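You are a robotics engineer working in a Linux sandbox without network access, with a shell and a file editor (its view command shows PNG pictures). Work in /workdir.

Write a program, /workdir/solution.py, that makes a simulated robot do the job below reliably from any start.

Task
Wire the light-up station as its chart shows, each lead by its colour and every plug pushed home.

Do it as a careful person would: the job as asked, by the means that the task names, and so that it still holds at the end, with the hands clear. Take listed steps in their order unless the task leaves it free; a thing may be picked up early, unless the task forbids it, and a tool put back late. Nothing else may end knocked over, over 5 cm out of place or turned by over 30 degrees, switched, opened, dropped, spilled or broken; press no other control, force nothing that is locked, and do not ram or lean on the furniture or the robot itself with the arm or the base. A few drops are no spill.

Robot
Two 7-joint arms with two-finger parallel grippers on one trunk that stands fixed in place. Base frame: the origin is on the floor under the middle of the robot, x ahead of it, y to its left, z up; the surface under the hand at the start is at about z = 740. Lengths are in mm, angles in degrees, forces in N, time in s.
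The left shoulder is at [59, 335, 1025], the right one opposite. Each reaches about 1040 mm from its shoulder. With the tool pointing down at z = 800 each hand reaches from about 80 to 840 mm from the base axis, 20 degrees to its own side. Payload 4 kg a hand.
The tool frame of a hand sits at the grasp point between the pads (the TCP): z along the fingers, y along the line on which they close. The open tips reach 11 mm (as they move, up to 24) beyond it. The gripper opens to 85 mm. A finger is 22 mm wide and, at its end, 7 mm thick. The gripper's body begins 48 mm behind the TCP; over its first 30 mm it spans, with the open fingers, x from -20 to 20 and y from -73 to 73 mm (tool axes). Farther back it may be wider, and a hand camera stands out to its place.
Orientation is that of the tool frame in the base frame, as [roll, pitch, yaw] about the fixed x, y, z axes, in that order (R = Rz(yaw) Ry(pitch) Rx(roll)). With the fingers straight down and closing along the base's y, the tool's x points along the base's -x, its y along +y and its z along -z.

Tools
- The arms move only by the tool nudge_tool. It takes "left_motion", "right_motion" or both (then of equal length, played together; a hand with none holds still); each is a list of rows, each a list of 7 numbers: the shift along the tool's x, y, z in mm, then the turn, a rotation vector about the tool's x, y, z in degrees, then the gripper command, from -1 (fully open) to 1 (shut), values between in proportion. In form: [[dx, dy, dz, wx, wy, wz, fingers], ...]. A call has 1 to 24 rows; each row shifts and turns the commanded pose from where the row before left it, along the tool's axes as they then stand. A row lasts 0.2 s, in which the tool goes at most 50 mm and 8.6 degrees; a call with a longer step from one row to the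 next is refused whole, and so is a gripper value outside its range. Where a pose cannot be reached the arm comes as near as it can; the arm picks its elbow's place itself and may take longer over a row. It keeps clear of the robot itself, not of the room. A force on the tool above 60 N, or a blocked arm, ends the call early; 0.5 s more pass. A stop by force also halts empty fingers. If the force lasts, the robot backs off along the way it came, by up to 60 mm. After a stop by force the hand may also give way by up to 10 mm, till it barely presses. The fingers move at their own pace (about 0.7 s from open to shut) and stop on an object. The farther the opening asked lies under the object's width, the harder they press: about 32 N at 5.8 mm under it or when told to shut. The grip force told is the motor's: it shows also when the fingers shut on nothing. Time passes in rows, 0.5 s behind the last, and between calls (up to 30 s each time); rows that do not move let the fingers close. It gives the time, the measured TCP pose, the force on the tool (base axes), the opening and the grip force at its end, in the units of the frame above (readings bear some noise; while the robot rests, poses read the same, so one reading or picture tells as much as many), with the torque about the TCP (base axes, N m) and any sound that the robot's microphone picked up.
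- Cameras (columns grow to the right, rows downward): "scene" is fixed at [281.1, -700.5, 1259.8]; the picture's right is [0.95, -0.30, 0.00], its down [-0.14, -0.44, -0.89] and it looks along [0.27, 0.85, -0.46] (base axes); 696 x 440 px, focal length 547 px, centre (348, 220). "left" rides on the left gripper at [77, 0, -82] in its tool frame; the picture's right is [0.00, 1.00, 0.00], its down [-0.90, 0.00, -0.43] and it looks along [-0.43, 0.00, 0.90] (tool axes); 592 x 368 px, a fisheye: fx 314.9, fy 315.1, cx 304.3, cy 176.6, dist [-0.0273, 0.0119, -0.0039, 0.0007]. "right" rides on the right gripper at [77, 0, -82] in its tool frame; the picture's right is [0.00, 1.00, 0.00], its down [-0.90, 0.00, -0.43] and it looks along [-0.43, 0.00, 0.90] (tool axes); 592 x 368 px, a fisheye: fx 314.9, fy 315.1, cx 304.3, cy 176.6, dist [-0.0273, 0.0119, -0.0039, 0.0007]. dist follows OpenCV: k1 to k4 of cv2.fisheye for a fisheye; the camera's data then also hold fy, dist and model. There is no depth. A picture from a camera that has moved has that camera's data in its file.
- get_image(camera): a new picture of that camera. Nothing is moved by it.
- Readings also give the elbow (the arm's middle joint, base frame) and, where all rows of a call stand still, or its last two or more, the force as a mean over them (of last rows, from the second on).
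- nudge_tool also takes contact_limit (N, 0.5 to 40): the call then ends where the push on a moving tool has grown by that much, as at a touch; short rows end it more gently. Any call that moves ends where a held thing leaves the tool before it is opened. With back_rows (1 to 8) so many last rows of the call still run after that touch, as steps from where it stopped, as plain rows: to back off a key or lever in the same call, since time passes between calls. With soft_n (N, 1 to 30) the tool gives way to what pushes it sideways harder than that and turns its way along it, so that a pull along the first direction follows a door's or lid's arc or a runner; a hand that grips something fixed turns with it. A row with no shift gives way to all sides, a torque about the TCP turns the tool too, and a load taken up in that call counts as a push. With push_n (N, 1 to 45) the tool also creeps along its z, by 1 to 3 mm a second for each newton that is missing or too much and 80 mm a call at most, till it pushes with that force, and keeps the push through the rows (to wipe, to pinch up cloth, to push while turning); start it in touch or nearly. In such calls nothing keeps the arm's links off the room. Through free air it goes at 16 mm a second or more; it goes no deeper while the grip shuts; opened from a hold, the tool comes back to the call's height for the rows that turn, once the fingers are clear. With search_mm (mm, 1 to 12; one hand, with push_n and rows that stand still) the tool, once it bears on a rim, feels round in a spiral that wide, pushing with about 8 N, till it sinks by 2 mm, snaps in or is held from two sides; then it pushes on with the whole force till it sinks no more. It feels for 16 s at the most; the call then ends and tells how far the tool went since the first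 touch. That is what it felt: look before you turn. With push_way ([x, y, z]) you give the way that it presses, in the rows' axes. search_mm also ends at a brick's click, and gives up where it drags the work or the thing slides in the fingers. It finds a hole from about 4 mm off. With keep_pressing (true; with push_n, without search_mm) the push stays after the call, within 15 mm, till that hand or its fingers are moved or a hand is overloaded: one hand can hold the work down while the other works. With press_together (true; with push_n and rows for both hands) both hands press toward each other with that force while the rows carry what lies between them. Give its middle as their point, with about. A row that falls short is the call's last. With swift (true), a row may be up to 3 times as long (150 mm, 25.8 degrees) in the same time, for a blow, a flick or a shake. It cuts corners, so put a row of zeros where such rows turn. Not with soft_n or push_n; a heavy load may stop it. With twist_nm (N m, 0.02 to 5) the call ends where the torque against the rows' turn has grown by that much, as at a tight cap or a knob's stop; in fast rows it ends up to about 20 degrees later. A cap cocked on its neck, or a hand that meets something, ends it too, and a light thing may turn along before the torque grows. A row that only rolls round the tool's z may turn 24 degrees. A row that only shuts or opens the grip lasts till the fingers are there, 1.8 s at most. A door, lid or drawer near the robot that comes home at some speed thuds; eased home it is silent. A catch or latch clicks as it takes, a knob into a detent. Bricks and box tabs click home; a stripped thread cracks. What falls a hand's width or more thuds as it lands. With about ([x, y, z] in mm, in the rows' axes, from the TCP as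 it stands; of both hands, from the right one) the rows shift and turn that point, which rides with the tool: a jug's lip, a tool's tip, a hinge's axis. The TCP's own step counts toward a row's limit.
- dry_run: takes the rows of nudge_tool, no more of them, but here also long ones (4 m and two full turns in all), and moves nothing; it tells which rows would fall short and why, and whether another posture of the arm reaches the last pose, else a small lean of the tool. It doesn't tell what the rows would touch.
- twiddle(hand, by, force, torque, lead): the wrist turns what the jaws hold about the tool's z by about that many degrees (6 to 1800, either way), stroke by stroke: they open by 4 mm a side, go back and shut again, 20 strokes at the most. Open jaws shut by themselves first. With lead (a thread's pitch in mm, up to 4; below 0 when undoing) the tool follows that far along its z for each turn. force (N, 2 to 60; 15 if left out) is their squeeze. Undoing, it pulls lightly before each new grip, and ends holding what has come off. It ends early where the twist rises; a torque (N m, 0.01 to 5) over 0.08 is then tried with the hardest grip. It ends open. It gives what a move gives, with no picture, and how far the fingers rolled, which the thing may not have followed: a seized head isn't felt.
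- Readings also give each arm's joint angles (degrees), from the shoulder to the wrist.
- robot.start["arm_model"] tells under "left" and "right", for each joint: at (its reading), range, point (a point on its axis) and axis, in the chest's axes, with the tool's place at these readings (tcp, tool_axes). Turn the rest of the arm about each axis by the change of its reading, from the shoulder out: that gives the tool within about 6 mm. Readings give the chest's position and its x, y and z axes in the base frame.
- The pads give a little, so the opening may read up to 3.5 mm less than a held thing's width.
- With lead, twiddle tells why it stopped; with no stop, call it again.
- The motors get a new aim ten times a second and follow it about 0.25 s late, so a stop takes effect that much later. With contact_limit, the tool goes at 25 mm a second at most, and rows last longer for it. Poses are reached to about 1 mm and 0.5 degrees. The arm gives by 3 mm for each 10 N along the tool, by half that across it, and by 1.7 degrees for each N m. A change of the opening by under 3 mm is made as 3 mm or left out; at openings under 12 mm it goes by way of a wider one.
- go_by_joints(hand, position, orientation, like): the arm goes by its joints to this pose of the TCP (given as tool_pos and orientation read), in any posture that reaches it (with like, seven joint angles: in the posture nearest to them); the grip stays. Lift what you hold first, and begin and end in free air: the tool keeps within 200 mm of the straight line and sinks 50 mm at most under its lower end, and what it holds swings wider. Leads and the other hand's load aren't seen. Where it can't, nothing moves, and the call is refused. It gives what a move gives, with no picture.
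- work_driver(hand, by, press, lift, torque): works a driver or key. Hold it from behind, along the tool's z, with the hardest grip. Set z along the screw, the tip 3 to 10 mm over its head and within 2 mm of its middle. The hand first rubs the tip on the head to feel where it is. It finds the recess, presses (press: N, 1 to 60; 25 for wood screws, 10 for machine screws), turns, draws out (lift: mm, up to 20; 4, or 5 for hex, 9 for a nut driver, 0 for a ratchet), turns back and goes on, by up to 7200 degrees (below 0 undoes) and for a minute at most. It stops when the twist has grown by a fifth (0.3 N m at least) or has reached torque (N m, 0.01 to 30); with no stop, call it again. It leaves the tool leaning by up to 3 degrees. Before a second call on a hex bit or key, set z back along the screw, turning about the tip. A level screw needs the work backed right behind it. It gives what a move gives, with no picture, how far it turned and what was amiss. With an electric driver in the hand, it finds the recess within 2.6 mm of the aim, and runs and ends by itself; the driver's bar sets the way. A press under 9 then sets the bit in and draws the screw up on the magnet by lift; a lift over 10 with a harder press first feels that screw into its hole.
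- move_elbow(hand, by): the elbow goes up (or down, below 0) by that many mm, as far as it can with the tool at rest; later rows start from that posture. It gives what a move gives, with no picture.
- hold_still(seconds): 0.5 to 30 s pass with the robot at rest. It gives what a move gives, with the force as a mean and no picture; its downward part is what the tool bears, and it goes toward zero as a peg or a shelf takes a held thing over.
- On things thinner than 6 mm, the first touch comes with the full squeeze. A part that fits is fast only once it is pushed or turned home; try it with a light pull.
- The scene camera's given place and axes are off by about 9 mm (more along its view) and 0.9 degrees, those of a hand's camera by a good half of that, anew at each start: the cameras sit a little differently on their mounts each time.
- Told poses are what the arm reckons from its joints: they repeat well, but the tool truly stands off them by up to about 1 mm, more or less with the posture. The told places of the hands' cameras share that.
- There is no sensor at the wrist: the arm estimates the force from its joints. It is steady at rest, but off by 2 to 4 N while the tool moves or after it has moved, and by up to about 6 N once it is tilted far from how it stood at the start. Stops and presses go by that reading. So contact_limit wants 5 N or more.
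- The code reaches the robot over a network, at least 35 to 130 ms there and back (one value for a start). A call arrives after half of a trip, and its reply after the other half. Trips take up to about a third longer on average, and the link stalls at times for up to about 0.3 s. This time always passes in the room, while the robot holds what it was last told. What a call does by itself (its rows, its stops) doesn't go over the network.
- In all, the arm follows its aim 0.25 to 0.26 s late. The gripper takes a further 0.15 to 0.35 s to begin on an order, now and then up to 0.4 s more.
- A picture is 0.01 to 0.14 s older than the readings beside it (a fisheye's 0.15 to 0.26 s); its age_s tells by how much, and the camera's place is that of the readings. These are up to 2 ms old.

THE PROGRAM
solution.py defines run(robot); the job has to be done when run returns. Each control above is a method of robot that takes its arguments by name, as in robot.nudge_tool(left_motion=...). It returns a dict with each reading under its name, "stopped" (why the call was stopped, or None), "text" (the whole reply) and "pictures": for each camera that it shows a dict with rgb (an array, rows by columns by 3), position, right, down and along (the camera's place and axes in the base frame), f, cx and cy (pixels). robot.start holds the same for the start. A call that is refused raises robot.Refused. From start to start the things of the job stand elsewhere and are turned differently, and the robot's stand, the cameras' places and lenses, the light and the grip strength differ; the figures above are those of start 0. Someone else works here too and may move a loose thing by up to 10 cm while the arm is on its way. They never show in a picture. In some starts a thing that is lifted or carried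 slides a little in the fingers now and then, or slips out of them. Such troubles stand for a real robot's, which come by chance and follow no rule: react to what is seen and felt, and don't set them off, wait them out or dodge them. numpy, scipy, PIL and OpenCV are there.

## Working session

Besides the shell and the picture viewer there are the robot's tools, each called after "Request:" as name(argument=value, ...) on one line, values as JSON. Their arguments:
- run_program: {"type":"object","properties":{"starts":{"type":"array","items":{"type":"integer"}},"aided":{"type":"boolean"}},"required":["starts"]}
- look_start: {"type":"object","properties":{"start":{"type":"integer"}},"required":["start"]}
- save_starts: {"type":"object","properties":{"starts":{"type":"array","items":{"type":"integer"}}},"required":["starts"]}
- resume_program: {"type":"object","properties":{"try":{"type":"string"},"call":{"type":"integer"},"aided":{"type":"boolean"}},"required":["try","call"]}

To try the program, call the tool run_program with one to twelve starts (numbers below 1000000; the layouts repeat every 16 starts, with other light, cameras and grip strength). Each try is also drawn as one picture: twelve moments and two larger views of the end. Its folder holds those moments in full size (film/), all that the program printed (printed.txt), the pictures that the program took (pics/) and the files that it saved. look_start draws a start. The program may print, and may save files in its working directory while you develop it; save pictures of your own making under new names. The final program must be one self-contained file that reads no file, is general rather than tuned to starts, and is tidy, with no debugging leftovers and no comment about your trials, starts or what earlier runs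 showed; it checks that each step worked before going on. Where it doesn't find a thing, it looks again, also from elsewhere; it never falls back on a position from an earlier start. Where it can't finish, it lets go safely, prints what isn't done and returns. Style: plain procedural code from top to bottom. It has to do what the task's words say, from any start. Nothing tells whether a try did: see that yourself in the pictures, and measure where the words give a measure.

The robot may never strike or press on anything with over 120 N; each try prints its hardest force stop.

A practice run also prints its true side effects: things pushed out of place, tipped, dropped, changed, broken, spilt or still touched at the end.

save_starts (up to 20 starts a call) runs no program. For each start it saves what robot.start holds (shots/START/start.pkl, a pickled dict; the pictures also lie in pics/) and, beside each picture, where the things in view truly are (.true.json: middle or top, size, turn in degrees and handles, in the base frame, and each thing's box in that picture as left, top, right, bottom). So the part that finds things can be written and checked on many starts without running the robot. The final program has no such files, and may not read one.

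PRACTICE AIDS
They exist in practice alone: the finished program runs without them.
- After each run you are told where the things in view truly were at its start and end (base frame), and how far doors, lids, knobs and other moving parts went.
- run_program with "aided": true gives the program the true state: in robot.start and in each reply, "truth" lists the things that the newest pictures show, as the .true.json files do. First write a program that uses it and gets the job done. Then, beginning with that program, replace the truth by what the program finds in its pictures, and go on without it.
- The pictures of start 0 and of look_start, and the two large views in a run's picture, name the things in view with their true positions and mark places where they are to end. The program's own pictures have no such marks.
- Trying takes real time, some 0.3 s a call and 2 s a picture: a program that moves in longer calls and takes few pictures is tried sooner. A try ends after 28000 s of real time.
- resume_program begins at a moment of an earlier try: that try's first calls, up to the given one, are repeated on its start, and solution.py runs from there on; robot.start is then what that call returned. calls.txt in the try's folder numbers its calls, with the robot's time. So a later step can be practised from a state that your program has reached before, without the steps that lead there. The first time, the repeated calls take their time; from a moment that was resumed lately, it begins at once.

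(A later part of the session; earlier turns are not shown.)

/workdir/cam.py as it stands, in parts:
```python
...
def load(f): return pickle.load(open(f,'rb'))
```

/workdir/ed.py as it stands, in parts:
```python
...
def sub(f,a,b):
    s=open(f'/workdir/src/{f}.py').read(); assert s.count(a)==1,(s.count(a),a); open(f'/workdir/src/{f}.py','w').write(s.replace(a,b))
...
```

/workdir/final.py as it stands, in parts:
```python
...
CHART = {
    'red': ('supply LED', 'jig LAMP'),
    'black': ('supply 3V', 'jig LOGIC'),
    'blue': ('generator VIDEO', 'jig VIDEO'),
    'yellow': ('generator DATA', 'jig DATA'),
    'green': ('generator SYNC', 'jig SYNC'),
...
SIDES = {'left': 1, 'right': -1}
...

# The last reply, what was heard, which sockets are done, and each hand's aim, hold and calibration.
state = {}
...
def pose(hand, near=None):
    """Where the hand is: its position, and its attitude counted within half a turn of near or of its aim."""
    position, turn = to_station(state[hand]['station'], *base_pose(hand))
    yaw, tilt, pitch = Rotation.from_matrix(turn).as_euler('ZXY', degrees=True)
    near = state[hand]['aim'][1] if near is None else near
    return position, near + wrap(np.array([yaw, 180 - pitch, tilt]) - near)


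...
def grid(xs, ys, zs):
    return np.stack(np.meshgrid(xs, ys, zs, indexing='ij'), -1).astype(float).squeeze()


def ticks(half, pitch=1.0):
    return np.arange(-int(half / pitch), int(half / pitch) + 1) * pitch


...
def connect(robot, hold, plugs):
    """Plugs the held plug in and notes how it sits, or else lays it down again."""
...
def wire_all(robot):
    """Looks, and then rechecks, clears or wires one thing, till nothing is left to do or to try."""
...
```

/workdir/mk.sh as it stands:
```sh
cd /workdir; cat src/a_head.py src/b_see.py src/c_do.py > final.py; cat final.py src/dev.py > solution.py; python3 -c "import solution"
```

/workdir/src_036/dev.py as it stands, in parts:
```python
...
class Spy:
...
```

Request:
run_program(starts=[19,20,22,26,28,31], aided=true)

```text
start 19: the program ran to its end; ended at 530 s after 383 calls; force stops 0; side effects: none; picture: runs/053_start19/film.png
truly, at the start (base frame, mm): red lead middle [628.0, 32.0, 742.0]; red plug middle [629.0, 233.0, 746.0], turned -1.0 degrees; red plug middle [625.0, -170.0, 746.0], turned 179.0 degrees; blue lead middle [576.0, -2.0, 742.0]; blue plug middle [563.0, 199.0, 745.0], turned 4.0 degrees; blue plug middle [589.0, -202.0, 745.0], turned -176.0 degrees; black lead middle [515.0, -7.0, 742.0]; black plug middle [517.0, 195.0, 746.0], turned -1.0 degrees; black plug middle [512.0, -208.0, 746.0], turned 179.0 degrees; yellow lead middle [474.0, -10.0, 742.0]; yellow plug middle [474.0, 193.0, 746.0], turned 0.0 degrees; yellow plug middle [473.0, -213.0, 746.0], turned 180.0 degrees; green lead middle [435.0, -27.0, 742.0]; green plug middle [425.0, 176.0, 745.0], turned 3.0 degrees; green plug middle [444.0, -230.0, 745.0], turned -177.0 degrees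; brass guide plate middle [500.0, -445.0, 744.0], turned -86.0 degrees
truly, at the end (base frame, mm): red lead middle [541.0, 119.0, 757.0]; red plug middle [646.0, 175.0, 776.0], turned -90.0 degrees; red plug middle [646.0, 66.0, 776.0], turned -90.0 degrees; blue lead middle [539.0, -97.0, 759.0]; blue plug middle [646.0, -66.0, 776.0], turned -90.0 degrees; blue plug middle [646.0, -130.0, 777.0], turned -89.0 degrees; black lead middle [540.0, 163.0, 759.0]; black plug middle [646.0, 217.0, 776.0], turned -90.0 degrees; black plug middle [646.0, 110.0, 776.0], turned -90.0 degrees; yellow lead middle [543.0, -97.0, 760.0]; yellow plug middle [648.0, -22.0, 776.0], turned -90.0 degrees; yellow plug middle [648.0, -172.0, 776.0], turned -90.0 degrees; green lead middle [567.0, -118.0, 768.0]; green plug middle [648.0, 22.0, 776.0], turned -90.0 degrees; green plug middle [648.0, -256.0, 776.0], turned -90.0 degrees; brass guide plate middle [500.0, -445.0, 744.0], turned -86.0 degrees
All five leads are plugged in.

start 20: the program ran to its end; ended at 492 s after 342 calls; force stops 0; side effects: none; picture: runs/053_start20/film.png
truly, at the start (base frame, mm): red lead middle [580.0, 59.0, 742.0]; red plug middle [551.0, 258.0, 746.0], turned 8.0 degrees; red plug middle [605.0, -140.0, 746.0], turned -175.0 degrees; blue lead middle [566.0, -8.0, 743.0]; blue plug middle [580.0, 191.0, 746.0], turned -12.0 degrees; blue plug middle [575.0, -209.0, 745.0], turned -179.0 degrees; black lead middle [498.0, -55.0, 742.0]; black plug middle [487.0, 146.0, 746.0], turned 3.0 degrees; black plug middle [508.0, -256.0, 746.0], turned -177.0 degrees; yellow lead middle [464.0, 53.0, 742.0]; yellow plug middle [460.0, 256.0, 746.0], turned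 1.0 degrees; yellow plug middle [467.0, -150.0, 746.0], turned -179.0 degrees; green lead middle [405.0, 27.0, 742.0]; green plug middle [401.0, 231.0, 745.0], turned 1.0 degrees; green plug middle [408.0, -176.0, 745.0], turned -179.0 degrees; brass guide plate middle [500.0, -445.0, 744.0], turned -86.0 degrees
truly, at the end (base frame, mm): red lead middle [541.0, 120.0, 758.0]; red plug middle [646.0, 175.0, 776.0], turned -90.0 degrees; red plug middle [646.0, 66.0, 776.0], turned -90.0 degrees; blue lead middle [540.0, -95.0, 759.0]; blue plug middle [646.0, -66.0, 776.0], turned -91.0 degrees; blue plug middle [646.0, -130.0, 776.0], turned -89.0 degrees; black lead middle [540.0, 160.0, 759.0]; black plug middle [646.0, 217.0, 776.0], turned -90.0 degrees; black plug middle [646.0, 110.0, 776.0], turned -90.0 degrees; yellow lead middle [543.0, -98.0, 760.0]; yellow plug middle [648.0, -22.0, 776.0], turned -90.0 degrees; yellow plug middle [648.0, -172.0, 776.0], turned -90.0 degrees; green lead middle [567.0, -118.0, 768.0]; green plug middle [648.0, 22.0, 776.0], turned -90.0 degrees; green plug middle [648.0, -256.0, 776.0], turned -90.0 degrees; brass guide plate middle [500.0, -445.0, 744.0], turned -86.0 degrees
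All five leads are plugged in.

start 22: the program ran to its end; ended at 528 s after 354 calls; force stops 0; side effects: none; picture: runs/053_start22/film.png
truly, at the start (base frame, mm): red lead middle [620.0, -43.0, 742.0]; red plug middle [631.0, 158.0, 746.0], turned -4.0 degrees; red plug middle [607.0, -244.0, 746.0], turned 176.0 degrees; blue lead middle [536.0, 51.0, 742.0]; blue plug middle [505.0, 249.0, 745.0], turned 15.0 degrees; blue plug middle [562.0, -148.0, 745.0], turned -171.0 degrees; black lead middle [511.0, -29.0, 742.0]; black plug middle [508.0, 172.0, 746.0], turned 2.0 degrees; black plug middle [511.0, -230.0, 746.0], turned -180.0 degrees; yellow lead middle [468.0, -41.0, 742.0]; yellow plug middle [459.0, 162.0, 746.0], turned 2.0 degrees; yellow plug middle [475.0, -244.0, 746.0], turned -178.0 degrees; green lead middle [428.0, 15.0, 742.0]; green plug middle [411.0, 217.0, 745.0], turned 4.0 degrees; green plug middle [443.0, -188.0, 745.0], turned -176.0 degrees; brass guide plate middle [500.0, -445.0, 744.0], turned -86.0 degrees
truly, at the end (base frame, mm): red lead middle [541.0, 117.0, 757.0]; red plug middle [646.0, 175.0, 776.0], turned -90.0 degrees; red plug middle [646.0, 66.0, 776.0], turned -90.0 degrees; blue lead middle [540.0, -98.0, 758.0]; blue plug middle [646.0, -66.0, 776.0], turned -90.0 degrees; blue plug middle [646.0, -130.0, 776.0], turned -90.0 degrees; black lead middle [540.0, 163.0, 759.0]; black plug middle [646.0, 217.0, 776.0], turned -90.0 degrees; black plug middle [646.0, 110.0, 776.0], turned -90.0 degrees; yellow lead middle [543.0, -99.0, 760.0]; yellow plug middle [648.0, -22.0, 776.0], turned -90.0 degrees; yellow plug middle [648.0, -172.0, 776.0], turned -90.0 degrees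; green lead middle [567.0, -118.0, 768.0]; green plug middle [648.0, 22.0, 776.0], turned -90.0 degrees; green plug middle [648.0, -256.0, 776.0], turned -90.0 degrees; brass guide plate middle [500.0, -445.0, 744.0], turned -86.0 degrees
All five leads are plugged in.

start 26: the program ran to its end; ended at 563 s after 384 calls; force stops 0; side effects: none; picture: runs/053_start26/film.png
truly, at the start (base frame, mm): red lead middle [669.0, -22.0, 742.0]; red plug middle [681.0, 179.0, 746.0], turned -4.0 degrees; red plug middle [655.0, -223.0, 746.0], turned 176.0 degrees; blue lead middle [599.0, -95.0, 742.0]; blue plug middle [607.0, 106.0, 745.0], turned -2.0 degrees; blue plug middle [590.0, -295.0, 745.0], turned 178.0 degrees; black lead middle [563.0, -31.0, 742.0]; black plug middle [561.0, 170.0, 746.0], turned 0.0 degrees; black plug middle [562.0, -233.0, 746.0], turned -180.0 degrees; yellow lead middle [518.0, -62.0, 742.0]; yellow plug middle [517.0, 141.0, 746.0], turned 0.0 degrees; yellow plug middle [517.0, -265.0, 746.0], turned -180.0 degrees; green lead middle [478.0, -10.0, 742.0]; green plug middle [484.0, 193.0, 745.0], turned -2.0 degrees; green plug middle [470.0, -214.0, 745.0], turned 178.0 degrees
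truly, at the end (base frame, mm): red lead middle [590.0, 70.0, 758.0]; red plug middle [696.0, 125.0, 775.0], turned -90.0 degrees; red plug middle [696.0, 16.0, 777.0], turned -90.0 degrees; blue lead middle [590.0, -146.0, 758.0]; blue plug middle [696.0, -116.0, 776.0], turned -91.0 degrees; blue plug middle [696.0, -180.0, 776.0], turned -89.0 degrees; black lead middle [590.0, 111.0, 759.0]; black plug middle [696.0, 167.0, 776.0], turned -90.0 degrees; black plug middle [696.0, 60.0, 776.0], turned -90.0 degrees; yellow lead middle [593.0, -148.0, 760.0]; yellow plug middle [698.0, -72.0, 776.0], turned -90.0 degrees; yellow plug middle [698.0, -222.0, 776.0], turned -90.0 degrees; green lead middle [617.0, -167.0, 768.0]; green plug middle [698.0, -28.0, 776.0], turned -90.0 degrees; green plug middle [698.0, -306.0, 776.0], turned -90.0 degrees; brass guide plate middle [550.0, -495.0, 744.0], turned -86.0 degrees
All five leads are plugged in.

start 28: the program ran to its end; ended at 551 s after 362 calls; force stops 0; side effects: none; picture: runs/053_start28/film.png
truly, at the start (base frame, mm): red lead middle [635.0, -16.0, 742.0]; red plug middle [637.0, 185.0, 746.0], turned -1.0 degrees; red plug middle [632.0, -217.0, 746.0], turned 179.0 degrees; blue lead middle [537.0, 44.0, 742.0]; blue plug middle [525.0, 245.0, 745.0], turned 3.0 degrees; blue plug middle [547.0, -157.0, 745.0], turned -177.0 degrees; black lead middle [620.0, 52.0, 742.0]; black plug middle [628.0, 253.0, 746.0], turned -3.0 degrees; black plug middle [610.0, -149.0, 746.0], turned 178.0 degrees; yellow lead middle [456.0, 23.0, 742.0]; yellow plug middle [454.0, 226.0, 746.0], turned 0.0 degrees; yellow plug middle [456.0, -180.0, 746.0], turned -180.0 degrees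; green lead middle [489.0, -46.0, 742.0]; green plug middle [486.0, 158.0, 745.0], turned 1.0 degrees; green plug middle [491.0, -249.0, 745.0], turned -179.0 degrees; brass guide plate middle [500.0, -445.0, 744.0], turned -86.0 degrees
truly, at the end (base frame, mm): red lead middle [540.0, 120.0, 761.0]; red plug middle [646.0, 175.0, 776.0], turned 97.0 degrees; red plug middle [646.0, 66.0, 775.0], turned 11.0 degrees; blue lead middle [540.0, -98.0, 757.0]; blue plug middle [646.0, -66.0, 776.0], turned -90.0 degrees; blue plug middle [646.0, -130.0, 775.0], turned -89.0 degrees; black lead middle [540.0, 162.0, 759.0]; black plug middle [646.0, 217.0, 776.0], turned -90.0 degrees; black plug middle [646.0, 110.0, 776.0], turned -90.0 degrees; yellow lead middle [543.0, -96.0, 760.0]; yellow plug middle [648.0, -22.0, 776.0], turned -90.0 degrees; yellow plug middle [648.0, -172.0, 776.0], turned -90.0 degrees; green lead middle [567.0, -117.0, 768.0]; green plug middle [648.0, 22.0, 776.0], turned -90.0 degrees; green plug middle [649.0, -256.0, 776.0], turned -90.0 degrees; brass guide plate middle [500.0, -445.0, 744.0], turned -86.0 degrees
All five leads are plugged in.

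start 31: the program ran to its end; ended at 626 s after 438 calls; force stops 0; side effects: none; picture: runs/053_start31/film.png
truly, at the start (base frame, mm): red lead middle [622.0, -64.0, 742.0]; red plug middle [636.0, 137.0, 746.0], turned -4.0 degrees; red plug middle [607.0, -264.0, 746.0], turned 176.0 degrees; blue lead middle [532.0, -56.0, 744.0]; blue plug middle [515.0, 144.0, 745.0], turned 3.0 degrees; blue plug middle [540.0, -256.0, 745.0], turned 178.0 degrees; black lead middle [550.0, -51.0, 742.0]; black plug middle [595.0, 145.0, 746.0], turned -15.0 degrees; black plug middle [495.0, -243.0, 746.0], turned 170.0 degrees; yellow lead middle [465.0, -132.0, 742.0]; yellow plug middle [460.0, 71.0, 746.0], turned 1.0 degrees; yellow plug middle [468.0, -335.0, 746.0], turned -179.0 degrees; green lead middle [429.0, -138.0, 742.0]; green plug middle [430.0, 65.0, 745.0], turned 0.0 degrees; green plug middle [427.0, -342.0, 745.0], turned 180.0 degrees; brass guide plate middle [500.0, -545.0, 744.0], turned -86.0 degrees
truly, at the end (base frame, mm): red lead middle [541.0, 18.0, 757.0]; red plug middle [646.0, 75.0, 776.0], turned -90.0 degrees; red plug middle [646.0, -34.0, 776.0], turned -90.0 degrees; blue lead middle [540.0, -195.0, 758.0]; blue plug middle [646.0, -166.0, 776.0], turned -90.0 degrees; blue plug middle [646.0, -230.0, 776.0], turned -89.0 degrees; black lead middle [540.0, 64.0, 759.0]; black plug middle [646.0, 117.0, 776.0], turned -90.0 degrees; black plug middle [646.0, 10.0, 776.0], turned -90.0 degrees; yellow lead middle [543.0, -198.0, 760.0]; yellow plug middle [648.0, -122.0, 776.0], turned -90.0 degrees; yellow plug middle [648.0, -272.0, 776.0], turned -90.0 degrees; green lead middle [567.0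, -217.0, 767.0]; green plug middle [648.0, -78.0, 776.0], turned -90.0 degrees; green plug middle [649.0, -356.0, 776.0], turned -90.0 degrees; brass guide plate middle [500.0, -545.0, 744.0], turned -86.0 degrees
All five leads are plugged in.
```

```bash
cd /workdir && cp sol_039.py solution.py; for d in runs/053*; do echo $d drops $(grep -c '^! ' $d/log.txt) wires $(grep -c '^> wire' $d/log.txt) putbacks $(grep -c '^> put_back' $d/log.txt) rechecks $(grep -c '^> recheck' $d/log.txt) $(tail -1 $d/printed.txt); done
```

```text
runs/053_start19 drops 4 wires 8 putbacks 3 rechecks 0 All five leads are plugged in.
runs/053_start20 drops 3 wires 7 putbacks 2 rechecks 0 All five leads are plugged in.
runs/053_start22 drops 3 wires 8 putbacks 3 rechecks 0 All five leads are plugged in.
runs/053_start26 drops 4 wires 8 putbacks 5 rechecks 0 All five leads are plugged in.
runs/053_start28 drops 3 wires 7 putbacks 2 rechecks 0 All five leads are plugged in.
runs/053_start31 drops 5 wires 7 putbacks 4 rechecks 0 All five leads are plugged in.
```

```bash
cd /workdir && python3 - <<'E'
from ed import *
sub('a_head',"# The last reply, what was heard, which sockets are done, and each hand's aim, hold and calibration.","# The last reply, what was heard, which sockets are done or were retried, and each hand's aim, hold and calibration.")
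E
sh mk.sh; awk 'length>120' final.py; diff sol_039.py final.py; cat > src/x_res2.py <<'E'


import glob
def run(robot):
    robot = Spy(robot)
    d = pickle.load(open(sorted(glob.glob('/workdir/runs/047_start700010/p*_held_right.pkl'))[0], 'rb')); state.update(d['state']); state['reply'] = robot._r.start
    state['regrips'] = []
    for hand in SIDES: state[hand]['aim'] = pose(hand)
    P = grid(np.arange(-330, 0), ticks(330), 6); state['map'] = {c: np.zeros(P.shape[:2], np.float32) for c in CHART}, P
    for hand in ('right', 'left'):
        connect(robot, state[hand]['hold'], [])
    print('regrips', state['regrips'], list(state['home']))
    wire_all(robot)
    print(len(state['home']), state['regrips'])
E
cat final.py src/dev.py src/x_res2.py > solution.py
```

```text
67c67
< # The last reply, what was heard, which sockets are done, and each hand's aim, hold and calibration.
---
> # The last reply, what was heard, which sockets are done or were retried, and each hand's aim, hold and calibration.
424a425,436
> def turned_in_grip(picture, hold):
>     """Whether a held flat plug has turned in the fingers: the sleeve behind its body then shows longer or shorter."""
>     position, attitude = pose(hold['hand'])
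>     behind = np.arange(20, 56, 0.25)
>     points = position + axes(attitude) @ hold['shoulder'] + grid(-behind, ticks(13, 0.25), 0)
>     widths = 0.25 * tints(top_view(picture, points))[hold['colour']].sum(1)
>     cord = np.percentile(widths[behind > 42], 30)
>     sleeve = 0.25 * ramp(widths[widths < 10] - cord, 0.7, 1.7).sum()
>     lean = attitude[1]
>     return abs(sleeve - (6.8 - 0.11 * lean)) > 1.1 + 0.04 * lean
> 
> 
509c521
<     """How far the fingers keep off the plugs of other leads when they take the plug from there."""
---
>     """How far the fingers keep off the other plugs when they take the plug from there."""
512c524
<         if other['colour'] != plug['colour']:
---
>         if other is not plug:
737c749
<     """Lays the plug on a clear part of the mat if it is still held, and frees the hand."""
---
>     """Lays the plug on a clear part of the mat if it is still held, adds it to the lying plugs, and frees the hand."""
742,744c754,755
<     colour = hold['colour']
<     plug = {'colour': colour, 'place': position * [1, 1, 0], 'yaw': attitude[0]}
<     spot = clear_spot(plug, [other for other in plugs if other['colour'] != colour], [colour])[0]
---
>     plug = {'colour': hold['colour'], 'place': position * [1, 1, 0], 'yaw': attitude[0]}
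>     spot = clear_spot(plug, plugs, [hold['colour']])[0]
745a757,758
>     if holding(hold):
>         plugs.append(dict(plug, place=spot))
790a804,813
> def needs_new_grip(robot, hold):
>     """Looks whether a flat plug has turned in the fingers, as a push would lever it further and kink its cord."""
>     if hold['colour'] not in KEYED or hold['square'][0] or state['regrips'].count(hold['socket']) == 2:
>         return False
>     turned = turned_in_grip(shoot(robot, hold['hand']), hold)
>     if turned:
>         state['regrips'].append(hold['socket'])
>     return turned
> 
> 
797c820
<         if not holding(hold) or presses == 2:
---
>         if not holding(hold) or presses == 2 or needs_new_grip(robot, hold):
819,820c842,843
< def take_ends(robot, colour, plugs):
<     """Grips both ends of a lead that lies stretched out, else one; returns the holds, that for the jig last."""
---
> def choose_ends(colour, plugs):
>     """Both ends of a lead that lies stretched out, else the one best seen; each with the hands and socket for it."""
823,826c846,854
<     if len(ends) == 2 and ends[0]['place'][1] - ends[1]['place'][1] > 280:
<         jobs = list(zip(ends, (['left'], ['right']), sockets))
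<     else:
<         jobs = [(ends[0], SIDES, sockets[0 if ends[0]['place'][1] > 0 else -1])]
---
>     if len(ends) == 1:
>         return [(ends[0], SIDES, sockets[0 if ends[0]['place'][1] > 0 else -1])]
>     if ends[0]['place'][1] - ends[1]['place'][1] > 280:
>         return list(zip(ends, (['left'], ['right']), sockets))
>     return [max(zip(ends, (SIDES, SIDES), sockets), key=lambda job: job[0]['score'])]
> 
> 
> def take_ends(robot, jobs):
>     """Grips all of these ends or none; returns the holds, that for the jig last."""
840c868,869
<     holds = take_ends(robot, colour, plugs)
---
>     jobs = choose_ends(colour, plugs)
>     holds = take_ends(robot, jobs)
842a872
>     plugs = [plug for plug in plugs if all(plug is not job[0] for job in jobs)]
926c956
<     state.update({'reply': robot.start, 'heard': '', 'home': {}, 'doubted': set()})
---
>     state.update({'reply': robot.start, 'heard': '', 'home': {}, 'doubted': set(), 'regrips': []})
```

Request:
resume_program(try="040_start700010", call=90)

```text
start 700010: the program ran to its end; ended at 432 s after 214 calls; force stops 0; side effects: none; picture: runs/054_start700010/film.png
truly, at the start (base frame, mm): red lead middle [669.0, -22.0, 742.0]; red plug middle [681.0, 179.0, 746.0], turned -4.0 degrees; red plug middle [655.0, -223.0, 746.0], turned 176.0 degrees; blue lead middle [599.0, -95.0, 742.0]; blue plug middle [607.0, 106.0, 745.0], turned -2.0 degrees; blue plug middle [590.0, -295.0, 745.0], turned 178.0 degrees; black lead middle [563.0, -31.0, 742.0]; black plug middle [561.0, 170.0, 746.0], turned 0.0 degrees; black plug middle [562.0, -233.0, 746.0], turned -180.0 degrees; yellow lead middle [518.0, -62.0, 742.0]; yellow plug middle [517.0, 141.0, 746.0],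 turned 0.0 degrees; yellow plug middle [517.0, -265.0, 746.0], turned -180.0 degrees; green lead middle [478.0, -10.0, 742.0]; green plug middle [484.0, 193.0, 745.0], turned -2.0 degrees; green plug middle [470.0, -214.0, 745.0], turned 178.0 degrees
truly, at the end (base frame, mm): red lead middle [591.0, 70.0, 758.0]; red plug middle [696.0, 125.0, 776.0], turned -90.0 degrees; red plug middle [696.0, 16.0, 776.0], turned -90.0 degrees; blue lead middle [590.0, -147.0, 759.0]; blue plug middle [696.0, -116.0, 776.0], turned -91.0 degrees; blue plug middle [696.0, -180.0, 777.0], turned -89.0 degrees; black lead middle [590.0, 114.0, 759.0]; black plug middle [696.0, 167.0, 776.0], turned -90.0 degrees; black plug middle [696.0, 60.0, 776.0], turned -90.0 degrees; yellow lead middle [593.0, -147.0, 760.0]; yellow plug middle [698.0, -72.0, 776.0], turned -90.0 degrees; yellow plug middle [698.0, -222.0, 776.0], turned -90.0 degrees; green lead middle [617.0, -167.0, 767.0]; green plug middle [698.0, -28.0, 776.0], turned -90.0 degrees; green plug middle [698.0, -306.0, 776.0], turned -90.0 degrees; brass guide plate middle [550.0, -495.0, 744.0], turned -86.0 degrees
regrips ['generator VIDEO'] ['jig VIDEO']
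10 ['generator VIDEO']
```

```bash
cd /workdir && cp sol_039.py solution.py
```

```text
(no output)
```

```bash
cd /workdir && sh mk.sh && cp final.py solution.py && cp final.py sol_055.py && cp -r src src_055 && md5sum solution.py && python3 -m pyflakes solution.py 2>&1 | head; grep -nE "open\(|pickle|truth|LOG|DEV" solution.py
```

```text
dff4f1dbc46641a32b6dbb800994b764  solution.py
python3.13: No module named pyflakes
25:    'jig LOGIC': (110, 5.8, 0, -1, 0.8),
37:    'black': ('supply 3V', 'jig LOGIC'),
```

Request:
run_program(starts=[811200,811201,811202,811203,811204,811205,811206,811207])

```text
start 811200: the program ran to its end; ended at 432 s after 306 calls; force stops 0; side effects: none; picture: runs/055_start811200/film.png
truly, at the start (base frame, mm): red lead middle [613.0, -25.0, 742.0]; red plug middle [619.0, 176.0, 746.0], turned -2.0 degrees; red plug middle [607.0, -227.0, 746.0], turned 178.0 degrees; blue lead middle [532.0, -34.0, 744.0]; blue plug middle [537.0, 166.0, 746.0], turned -4.0 degrees; blue plug middle [527.0, -234.0, 745.0], turned 176.0 degrees; black lead middle [541.0, 62.0, 742.0]; black plug middle [598.0, 253.0, 746.0], turned -13.0 degrees; black plug middle [505.0, -134.0, 746.0], turned 179.0 degrees; yellow lead middle [466.0, 35.0, 742.0]; yellow plug middle [462.0, 238.0, 746.0], turned 1.0 degrees; yellow plug middle [469.0, -168.0, 746.0], turned -179.0 degrees; green lead middle [419.0, 46.0, 742.0]; green plug middle [401.0, 249.0, 745.0], turned 5.0 degrees; green plug middle [435.0, -157.0, 745.0], turned -175.0 degrees; brass guide plate middle [500.0, -445.0, 744.0], turned -86.0 degrees
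truly, at the end (base frame, mm): red lead middle [541.0, 120.0, 758.0]; red plug middle [646.0, 175.0, 776.0], turned -90.0 degrees; red plug middle [646.0, 66.0, 776.0], turned -90.0 degrees; blue lead middle [540.0, -99.0, 759.0]; blue plug middle [646.0, -66.0, 776.0], turned -90.0 degrees; blue plug middle [646.0, -130.0, 776.0], turned -89.0 degrees; black lead middle [540.0, 163.0, 759.0]; black plug middle [646.0, 217.0, 776.0], turned -90.0 degrees; black plug middle [646.0, 110.0, 776.0], turned -90.0 degrees; yellow lead middle [543.0, -98.0, 760.0]; yellow plug middle [648.0, -22.0, 776.0], turned -90.0 degrees; yellow plug middle [648.0, -172.0, 776.0], turned -90.0 degrees; green lead middle [567.0, -117.0, 768.0]; green plug middle [648.0, 22.0, 776.0], turned -90.0 degrees; green plug middle [649.0, -256.0, 776.0], turned -90.0 degrees; brass guide plate middle [500.0, -445.0, 744.0], turned -86.0 degrees
All five leads are plugged in.

start 811201: the program ran to its end; ended at 388 s after 273 calls; force stops 0; side effects: none; picture: runs/055_start811201/film.png
truly, at the start (base frame, mm): red lead middle [630.0, -17.0, 742.0]; red plug middle [637.0, 185.0, 746.0], turned -2.0 degrees; red plug middle [621.0, -218.0, 746.0], turned 178.0 degrees; blue lead middle [548.0, 16.0, 742.0]; blue plug middle [547.0, 217.0, 745.0], turned 0.0 degrees; blue plug middle [547.0, -185.0, 745.0], turned -180.0 degrees; black lead middle [515.0, -3.0, 742.0]; black plug middle [515.0, 199.0, 746.0], turned 0.0 degrees; black plug middle [514.0, -204.0, 746.0], turned 180.0 degrees; yellow lead middle [473.0, 48.0, 742.0]; yellow plug middle [475.0, 251.0, 746.0], turned -1.0 degrees; yellow plug middle [469.0, -155.0, 746.0], turned 179.0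 degrees; green lead middle [412.0, -38.0, 742.0]; green plug middle [422.0, 165.0, 745.0], turned -3.0 degrees; green plug middle [400.0, -241.0, 745.0], turned 177.0 degrees; brass guide plate middle [500.0, -445.0, 744.0], turned -86.0 degrees
truly, at the end (base frame, mm): red lead middle [541.0, 120.0, 757.0]; red plug middle [646.0, 175.0, 776.0], turned -90.0 degrees; red plug middle [646.0, 66.0, 776.0], turned -90.0 degrees; blue lead middle [540.0, -96.0, 758.0]; blue plug middle [646.0, -66.0, 776.0], turned -90.0 degrees; blue plug middle [646.0, -130.0, 776.0], turned -89.0 degrees; black lead middle [540.0, 163.0, 759.0]; black plug middle [646.0, 217.0, 776.0], turned -90.0 degrees; black plug middle [646.0, 110.0, 776.0], turned -90.0 degrees; yellow lead middle [543.0, -98.0, 760.0]; yellow plug middle [648.0, -22.0, 775.0], turned -90.0 degrees; yellow plug middle [648.0, -172.0, 776.0], turned -90.0 degrees; green lead middle [567.0, -117.0, 767.0]; green plug middle [648.0, 22.0, 776.0], turned -90.0 degrees; green plug middle [649.0, -256.0, 776.0], turned -90.0 degrees; brass guide plate middle [500.0, -445.0, 744.0], turned -86.0 degrees
All five leads are plugged in.

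start 811202: the program ran to its end; ended at 396 s after 274 calls; force stops 0; side effects: none; picture: runs/055_start811202/film.png
truly, at the start (base frame, mm): red lead middle [619.0, 96.0, 742.0]; red plug middle [606.0, 297.0, 746.0], turned 3.0 degrees; red plug middle [630.0, -104.0, 746.0], turned -177.0 degrees; blue lead middle [562.0, 82.0, 742.0]; blue plug middle [566.0, 283.0, 745.0], turned -1.0 degrees; blue plug middle [557.0, -119.0, 745.0], turned 179.0 degrees; black lead middle [505.0, 134.0, 742.0]; black plug middle [499.0, 335.0, 746.0], turned 2.0 degrees; black plug middle [510.0, -67.0, 746.0], turned -178.0 degrees; yellow lead middle [459.0, 105.0, 742.0]; yellow plug middle [458.0, 308.0, 746.0], turned 0.0 degrees; yellow plug middle [459.0, -98.0, 746.0], turned -180.0 degrees; green lead middle [415.0, 125.0, 742.0]; green plug middle [417.0, 329.0, 745.0], turned -1.0 degrees; green plug middle [411.0, -78.0, 745.0], turned 179.0 degrees; brass guide plate middle [500.0, -345.0, 744.0], turned -86.0 degrees
truly, at the end (base frame, mm): red lead middle [541.0, 220.0, 758.0]; red plug middle [646.0, 275.0, 776.0], turned -90.0 degrees; red plug middle [646.0, 166.0, 776.0], turned -90.0 degrees; blue lead middle [540.0, 4.0, 758.0]; blue plug middle [646.0, 34.0, 776.0], turned -90.0 degrees; blue plug middle [646.0, -30.0, 776.0], turned -90.0 degrees; black lead middle [540.0, 263.0, 759.0]; black plug middle [646.0, 317.0, 776.0], turned -90.0 degrees; black plug middle [646.0, 210.0, 776.0], turned -90.0 degrees; yellow lead middle [543.0, 2.0, 760.0]; yellow plug middle [648.0, 78.0, 776.0], turned -90.0 degrees; yellow plug middle [648.0, -72.0, 776.0], turned -90.0 degrees; green lead middle [567.0, -17.0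, 768.0]; green plug middle [648.0, 122.0, 776.0], turned -90.0 degrees; green plug middle [648.0, -156.0, 776.0], turned -90.0 degrees; brass guide plate middle [500.0, -345.0, 744.0], turned -86.0 degrees
All five leads are plugged in.

start 811203: the program ran to its end; ended at 445 s after 293 calls; force stops 0; side effects: none; picture: runs/055_start811203/film.png
truly, at the start (base frame, mm): red lead middle [628.0, 32.0, 742.0]; red plug middle [629.0, 233.0, 746.0], turned -1.0 degrees; red plug middle [625.0, -169.0, 746.0], turned 179.0 degrees; blue lead middle [576.0, -1.0, 742.0]; blue plug middle [562.0, 199.0, 745.0], turned 4.0 degrees; blue plug middle [589.0, -202.0, 745.0], turned -176.0 degrees; black lead middle [515.0, -6.0, 742.0]; black plug middle [517.0, 195.0, 746.0], turned -1.0 degrees; black plug middle [512.0, -208.0, 746.0], turned 179.0 degrees; yellow lead middle [474.0, -10.0, 742.0]; yellow plug middle [474.0, 193.0, 746.0], turned 0.0 degrees; yellow plug middle [473.0, -213.0, 746.0], turned 180.0 degrees; green lead middle [435.0, -27.0, 742.0]; green plug middle [425.0, 177.0, 745.0], turned 3.0 degrees; green plug middle [444.0, -230.0, 745.0], turned -177.0 degrees; brass guide plate middle [500.0, -445.0, 744.0], turned -86.0 degrees
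truly, at the end (base frame, mm): red lead middle [541.0, 120.0, 757.0]; red plug middle [646.0, 175.0, 776.0], turned -90.0 degrees; red plug middle [646.0, 66.0, 776.0], turned -90.0 degrees; blue lead middle [539.0, -97.0, 759.0]; blue plug middle [646.0, -66.0, 776.0], turned -91.0 degrees; blue plug middle [646.0, -130.0, 777.0], turned -89.0 degrees; black lead middle [540.0, 164.0, 759.0]; black plug middle [646.0, 217.0, 776.0], turned -90.0 degrees; black plug middle [646.0, 110.0, 776.0], turned -90.0 degrees; yellow lead middle [543.0, -97.0, 760.0]; yellow plug middle [648.0, -22.0, 776.0], turned -90.0 degrees; yellow plug middle [648.0, -172.0, 776.0], turned -90.0 degrees; green lead middle [567.0, -117.0, 768.0]; green plug middle [648.0, 22.0, 776.0], turned -90.0 degrees; green plug middle [649.0, -256.0, 776.0], turned -90.0 degrees; brass guide plate middle [500.0, -445.0, 744.0], turned -86.0 degrees
All five leads are plugged in.

start 811204: the program ran to its end; ended at 437 s after 299 calls; force stops 0; side effects: none; picture: runs/055_start811204/film.png
truly, at the start (base frame, mm): red lead middle [580.0, 59.0, 742.0]; red plug middle [551.0, 258.0, 746.0], turned 8.0 degrees; red plug middle [605.0, -140.0, 746.0], turned -175.0 degrees; blue lead middle [566.0, -8.0, 743.0]; blue plug middle [580.0, 191.0, 746.0], turned -12.0 degrees; blue plug middle [575.0, -209.0, 745.0], turned -179.0 degrees; black lead middle [498.0, -55.0, 742.0]; black plug middle [487.0, 146.0, 746.0], turned 3.0 degrees; black plug middle [508.0, -256.0, 746.0], turned -177.0 degrees; yellow lead middle [464.0, 53.0, 742.0]; yellow plug middle [460.0, 256.0, 746.0], turned 1.0 degrees; yellow plug middle [467.0, -150.0, 746.0], turned -179.0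 degrees; green lead middle [405.0, 27.0, 742.0]; green plug middle [401.0, 231.0, 745.0], turned 1.0 degrees; green plug middle [408.0, -176.0, 745.0], turned -179.0 degrees; brass guide plate middle [500.0, -445.0, 744.0], turned -86.0 degrees
truly, at the end (base frame, mm): red lead middle [541.0, 119.0, 758.0]; red plug middle [646.0, 175.0, 776.0], turned -90.0 degrees; red plug middle [646.0, 66.0, 776.0], turned -90.0 degrees; blue lead middle [540.0, -95.0, 759.0]; blue plug middle [646.0, -66.0, 776.0], turned -91.0 degrees; blue plug middle [645.0, -130.0, 777.0], turned -89.0 degrees; black lead middle [540.0, 164.0, 758.0]; black plug middle [646.0, 217.0, 775.0], turned -90.0 degrees; black plug middle [646.0, 110.0, 775.0], turned -90.0 degrees; yellow lead middle [543.0, -99.0, 760.0]; yellow plug middle [648.0, -22.0, 776.0], turned -90.0 degrees; yellow plug middle [648.0, -172.0, 776.0], turned -90.0 degrees; green lead middle [567.0, -118.0, 768.0]; green plug middle [648.0, 22.0, 776.0], turned -90.0 degrees; green plug middle [648.0, -256.0, 776.0], turned -90.0 degrees; brass guide plate middle [500.0, -445.0, 744.0], turned -86.0 degrees
All five leads are plugged in.

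start 811205: the program ran to its end; ended at 400 s after 279 calls; force stops 0; side effects: none; picture: runs/055_start811205/film.png
truly, at the start (base frame, mm): red lead middle [603.0, -42.0, 742.0]; red plug middle [593.0, 159.0, 746.0], turned 3.0 degrees; red plug middle [611.0, -243.0, 746.0], turned -177.0 degrees; blue lead middle [534.0, 15.0, 742.0]; blue plug middle [538.0, 216.0, 745.0], turned -1.0 degrees; blue plug middle [528.0, -186.0, 745.0], turned 179.0 degrees; black lead middle [486.0, -41.0, 742.0]; black plug middle [482.0, 160.0, 746.0], turned 1.0 degrees; black plug middle [488.0, -242.0, 746.0], turned -179.0 degrees; yellow lead middle [460.0, 52.0, 742.0]; yellow plug middle [464.0, 255.0, 746.0], turned -1.0 degrees; yellow plug middle [455.0, -151.0, 746.0], turned 179.0 degrees; green lead middle [405.0, 30.0, 742.0]; green plug middle [408.0, 233.0, 745.0], turned -1.0 degrees; green plug middle [401.0, -174.0, 745.0], turned 179.0 degrees; brass guide plate middle [500.0, -445.0, 744.0], turned -86.0 degrees
truly, at the end (base frame, mm): red lead middle [541.0, 120.0, 757.0]; red plug middle [646.0, 175.0, 776.0], turned -90.0 degrees; red plug middle [646.0, 66.0, 776.0], turned -90.0 degrees; blue lead middle [540.0, -95.0, 758.0]; blue plug middle [646.0, -66.0, 776.0], turned -90.0 degrees; blue plug middle [646.0, -130.0, 776.0], turned -90.0 degrees; black lead middle [540.0, 164.0, 759.0]; black plug middle [646.0, 217.0, 776.0], turned -90.0 degrees; black plug middle [646.0, 110.0, 776.0], turned -90.0 degrees; yellow lead middle [543.0, -98.0, 760.0]; yellow plug middle [648.0, -22.0, 776.0], turned -90.0 degrees; yellow plug middle [648.0, -172.0, 776.0], turned -90.0 degrees; green lead middle [567.0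, -118.0, 767.0]; green plug middle [648.0, 22.0, 776.0], turned -90.0 degrees; green plug middle [648.0, -256.0, 776.0], turned -90.0 degrees; brass guide plate middle [500.0, -445.0, 744.0], turned -86.0 degrees
All five leads are plugged in.

start 811206: the program ran to its end; ended at 405 s after 292 calls; force stops 0; side effects: none; picture: runs/055_start811206/film.png
truly, at the start (base frame, mm): red lead middle [620.0, -43.0, 742.0]; red plug middle [631.0, 158.0, 746.0], turned -4.0 degrees; red plug middle [607.0, -244.0, 746.0], turned 176.0 degrees; blue lead middle [536.0, 52.0, 742.0]; blue plug middle [505.0, 250.0, 745.0], turned 15.0 degrees; blue plug middle [562.0, -148.0, 745.0], turned -171.0 degrees; black lead middle [511.0, -29.0, 742.0]; black plug middle [508.0, 172.0, 746.0], turned 2.0 degrees; black plug middle [511.0, -230.0, 746.0], turned -180.0 degrees; yellow lead middle [468.0, -40.0, 742.0]; yellow plug middle [459.0, 162.0, 746.0], turned 2.0 degrees; yellow plug middle [475.0, -243.0, 746.0], turned -178.0 degrees; green lead middle [428.0, 15.0, 742.0]; green plug middle [411.0, 218.0, 745.0], turned 4.0 degrees; green plug middle [443.0, -188.0, 745.0], turned -176.0 degrees; brass guide plate middle [500.0, -445.0, 744.0], turned -86.0 degrees
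truly, at the end (base frame, mm): red lead middle [541.0, 118.0, 757.0]; red plug middle [646.0, 175.0, 776.0], turned -90.0 degrees; red plug middle [646.0, 66.0, 776.0], turned -90.0 degrees; blue lead middle [540.0, -96.0, 757.0]; blue plug middle [646.0, -66.0, 776.0], turned -90.0 degrees; blue plug middle [646.0, -130.0, 775.0], turned -89.0 degrees; black lead middle [540.0, 164.0, 759.0]; black plug middle [646.0, 217.0, 776.0], turned -90.0 degrees; black plug middle [646.0, 110.0, 776.0], turned -90.0 degrees; yellow lead middle [543.0, -97.0, 760.0]; yellow plug middle [648.0, -22.0, 776.0], turned -90.0 degrees; yellow plug middle [648.0, -172.0, 776.0], turned -90.0 degrees; green lead middle [567.0, -117.0, 767.0]; green plug middle [648.0, 22.0, 776.0], turned -90.0 degrees; green plug middle [648.0, -256.0, 776.0], turned -90.0 degrees; brass guide plate middle [500.0, -445.0, 744.0], turned -86.0 degrees
All five leads are plugged in.

start 811207: the program ran to its end; ended at 518 s after 333 calls; force stops 0; side effects: none; picture: runs/055_start811207/film.png
truly, at the start (base frame, mm): red lead middle [611.0, 32.0, 742.0]; red plug middle [595.0, 232.0, 746.0], turned 4.0 degrees; red plug middle [626.0, -169.0, 746.0], turned -176.0 degrees; blue lead middle [559.0, 40.0, 742.0]; blue plug middle [559.0, 241.0, 745.0], turned 0.0 degrees; blue plug middle [556.0, -161.0, 745.0], turned 180.0 degrees; black lead middle [509.0, 34.0, 742.0]; black plug middle [501.0, 235.0, 746.0], turned 2.0 degrees; black plug middle [515.0, -167.0, 746.0], turned -178.0 degrees; yellow lead middle [474.0, -4.0, 744.0]; yellow plug middle [464.0, 198.0, 746.0], turned -1.0 degrees; yellow plug middle [471.0, -206.0, 746.0], turned 176.0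 degrees; green lead middle [467.0, -38.0, 742.0]; green plug middle [429.0, 161.0, 745.0], turned 2.0 degrees; green plug middle [516.0, -235.0, 745.0], turned -167.0 degrees
truly, at the end (base frame, mm): red lead middle [541.0, 119.0, 757.0]; red plug middle [646.0, 175.0, 775.0], turned -90.0 degrees; red plug middle [646.0, 66.0, 776.0], turned -90.0 degrees; blue lead middle [540.0, -97.0, 758.0]; blue plug middle [646.0, -66.0, 776.0], turned -90.0 degrees; blue plug middle [646.0, -130.0, 776.0], turned -90.0 degrees; black lead middle [540.0, 162.0, 759.0]; black plug middle [646.0, 217.0, 776.0], turned -90.0 degrees; black plug middle [646.0, 110.0, 776.0], turned -90.0 degrees; yellow lead middle [543.0, -97.0, 760.0]; yellow plug middle [648.0, -22.0, 776.0], turned -90.0 degrees; yellow plug middle [648.0, -172.0, 776.0], turned -90.0 degrees; green lead middle [567.0, -117.0, 768.0]; green plug middle [648.0, 22.0, 776.0], turned -90.0 degrees; green plug middle [648.0, -256.0, 776.0], turned -90.0 degrees; brass guide plate middle [500.0, -445.0, 744.0], turned -86.0 degrees
All five leads are plugged in.
```

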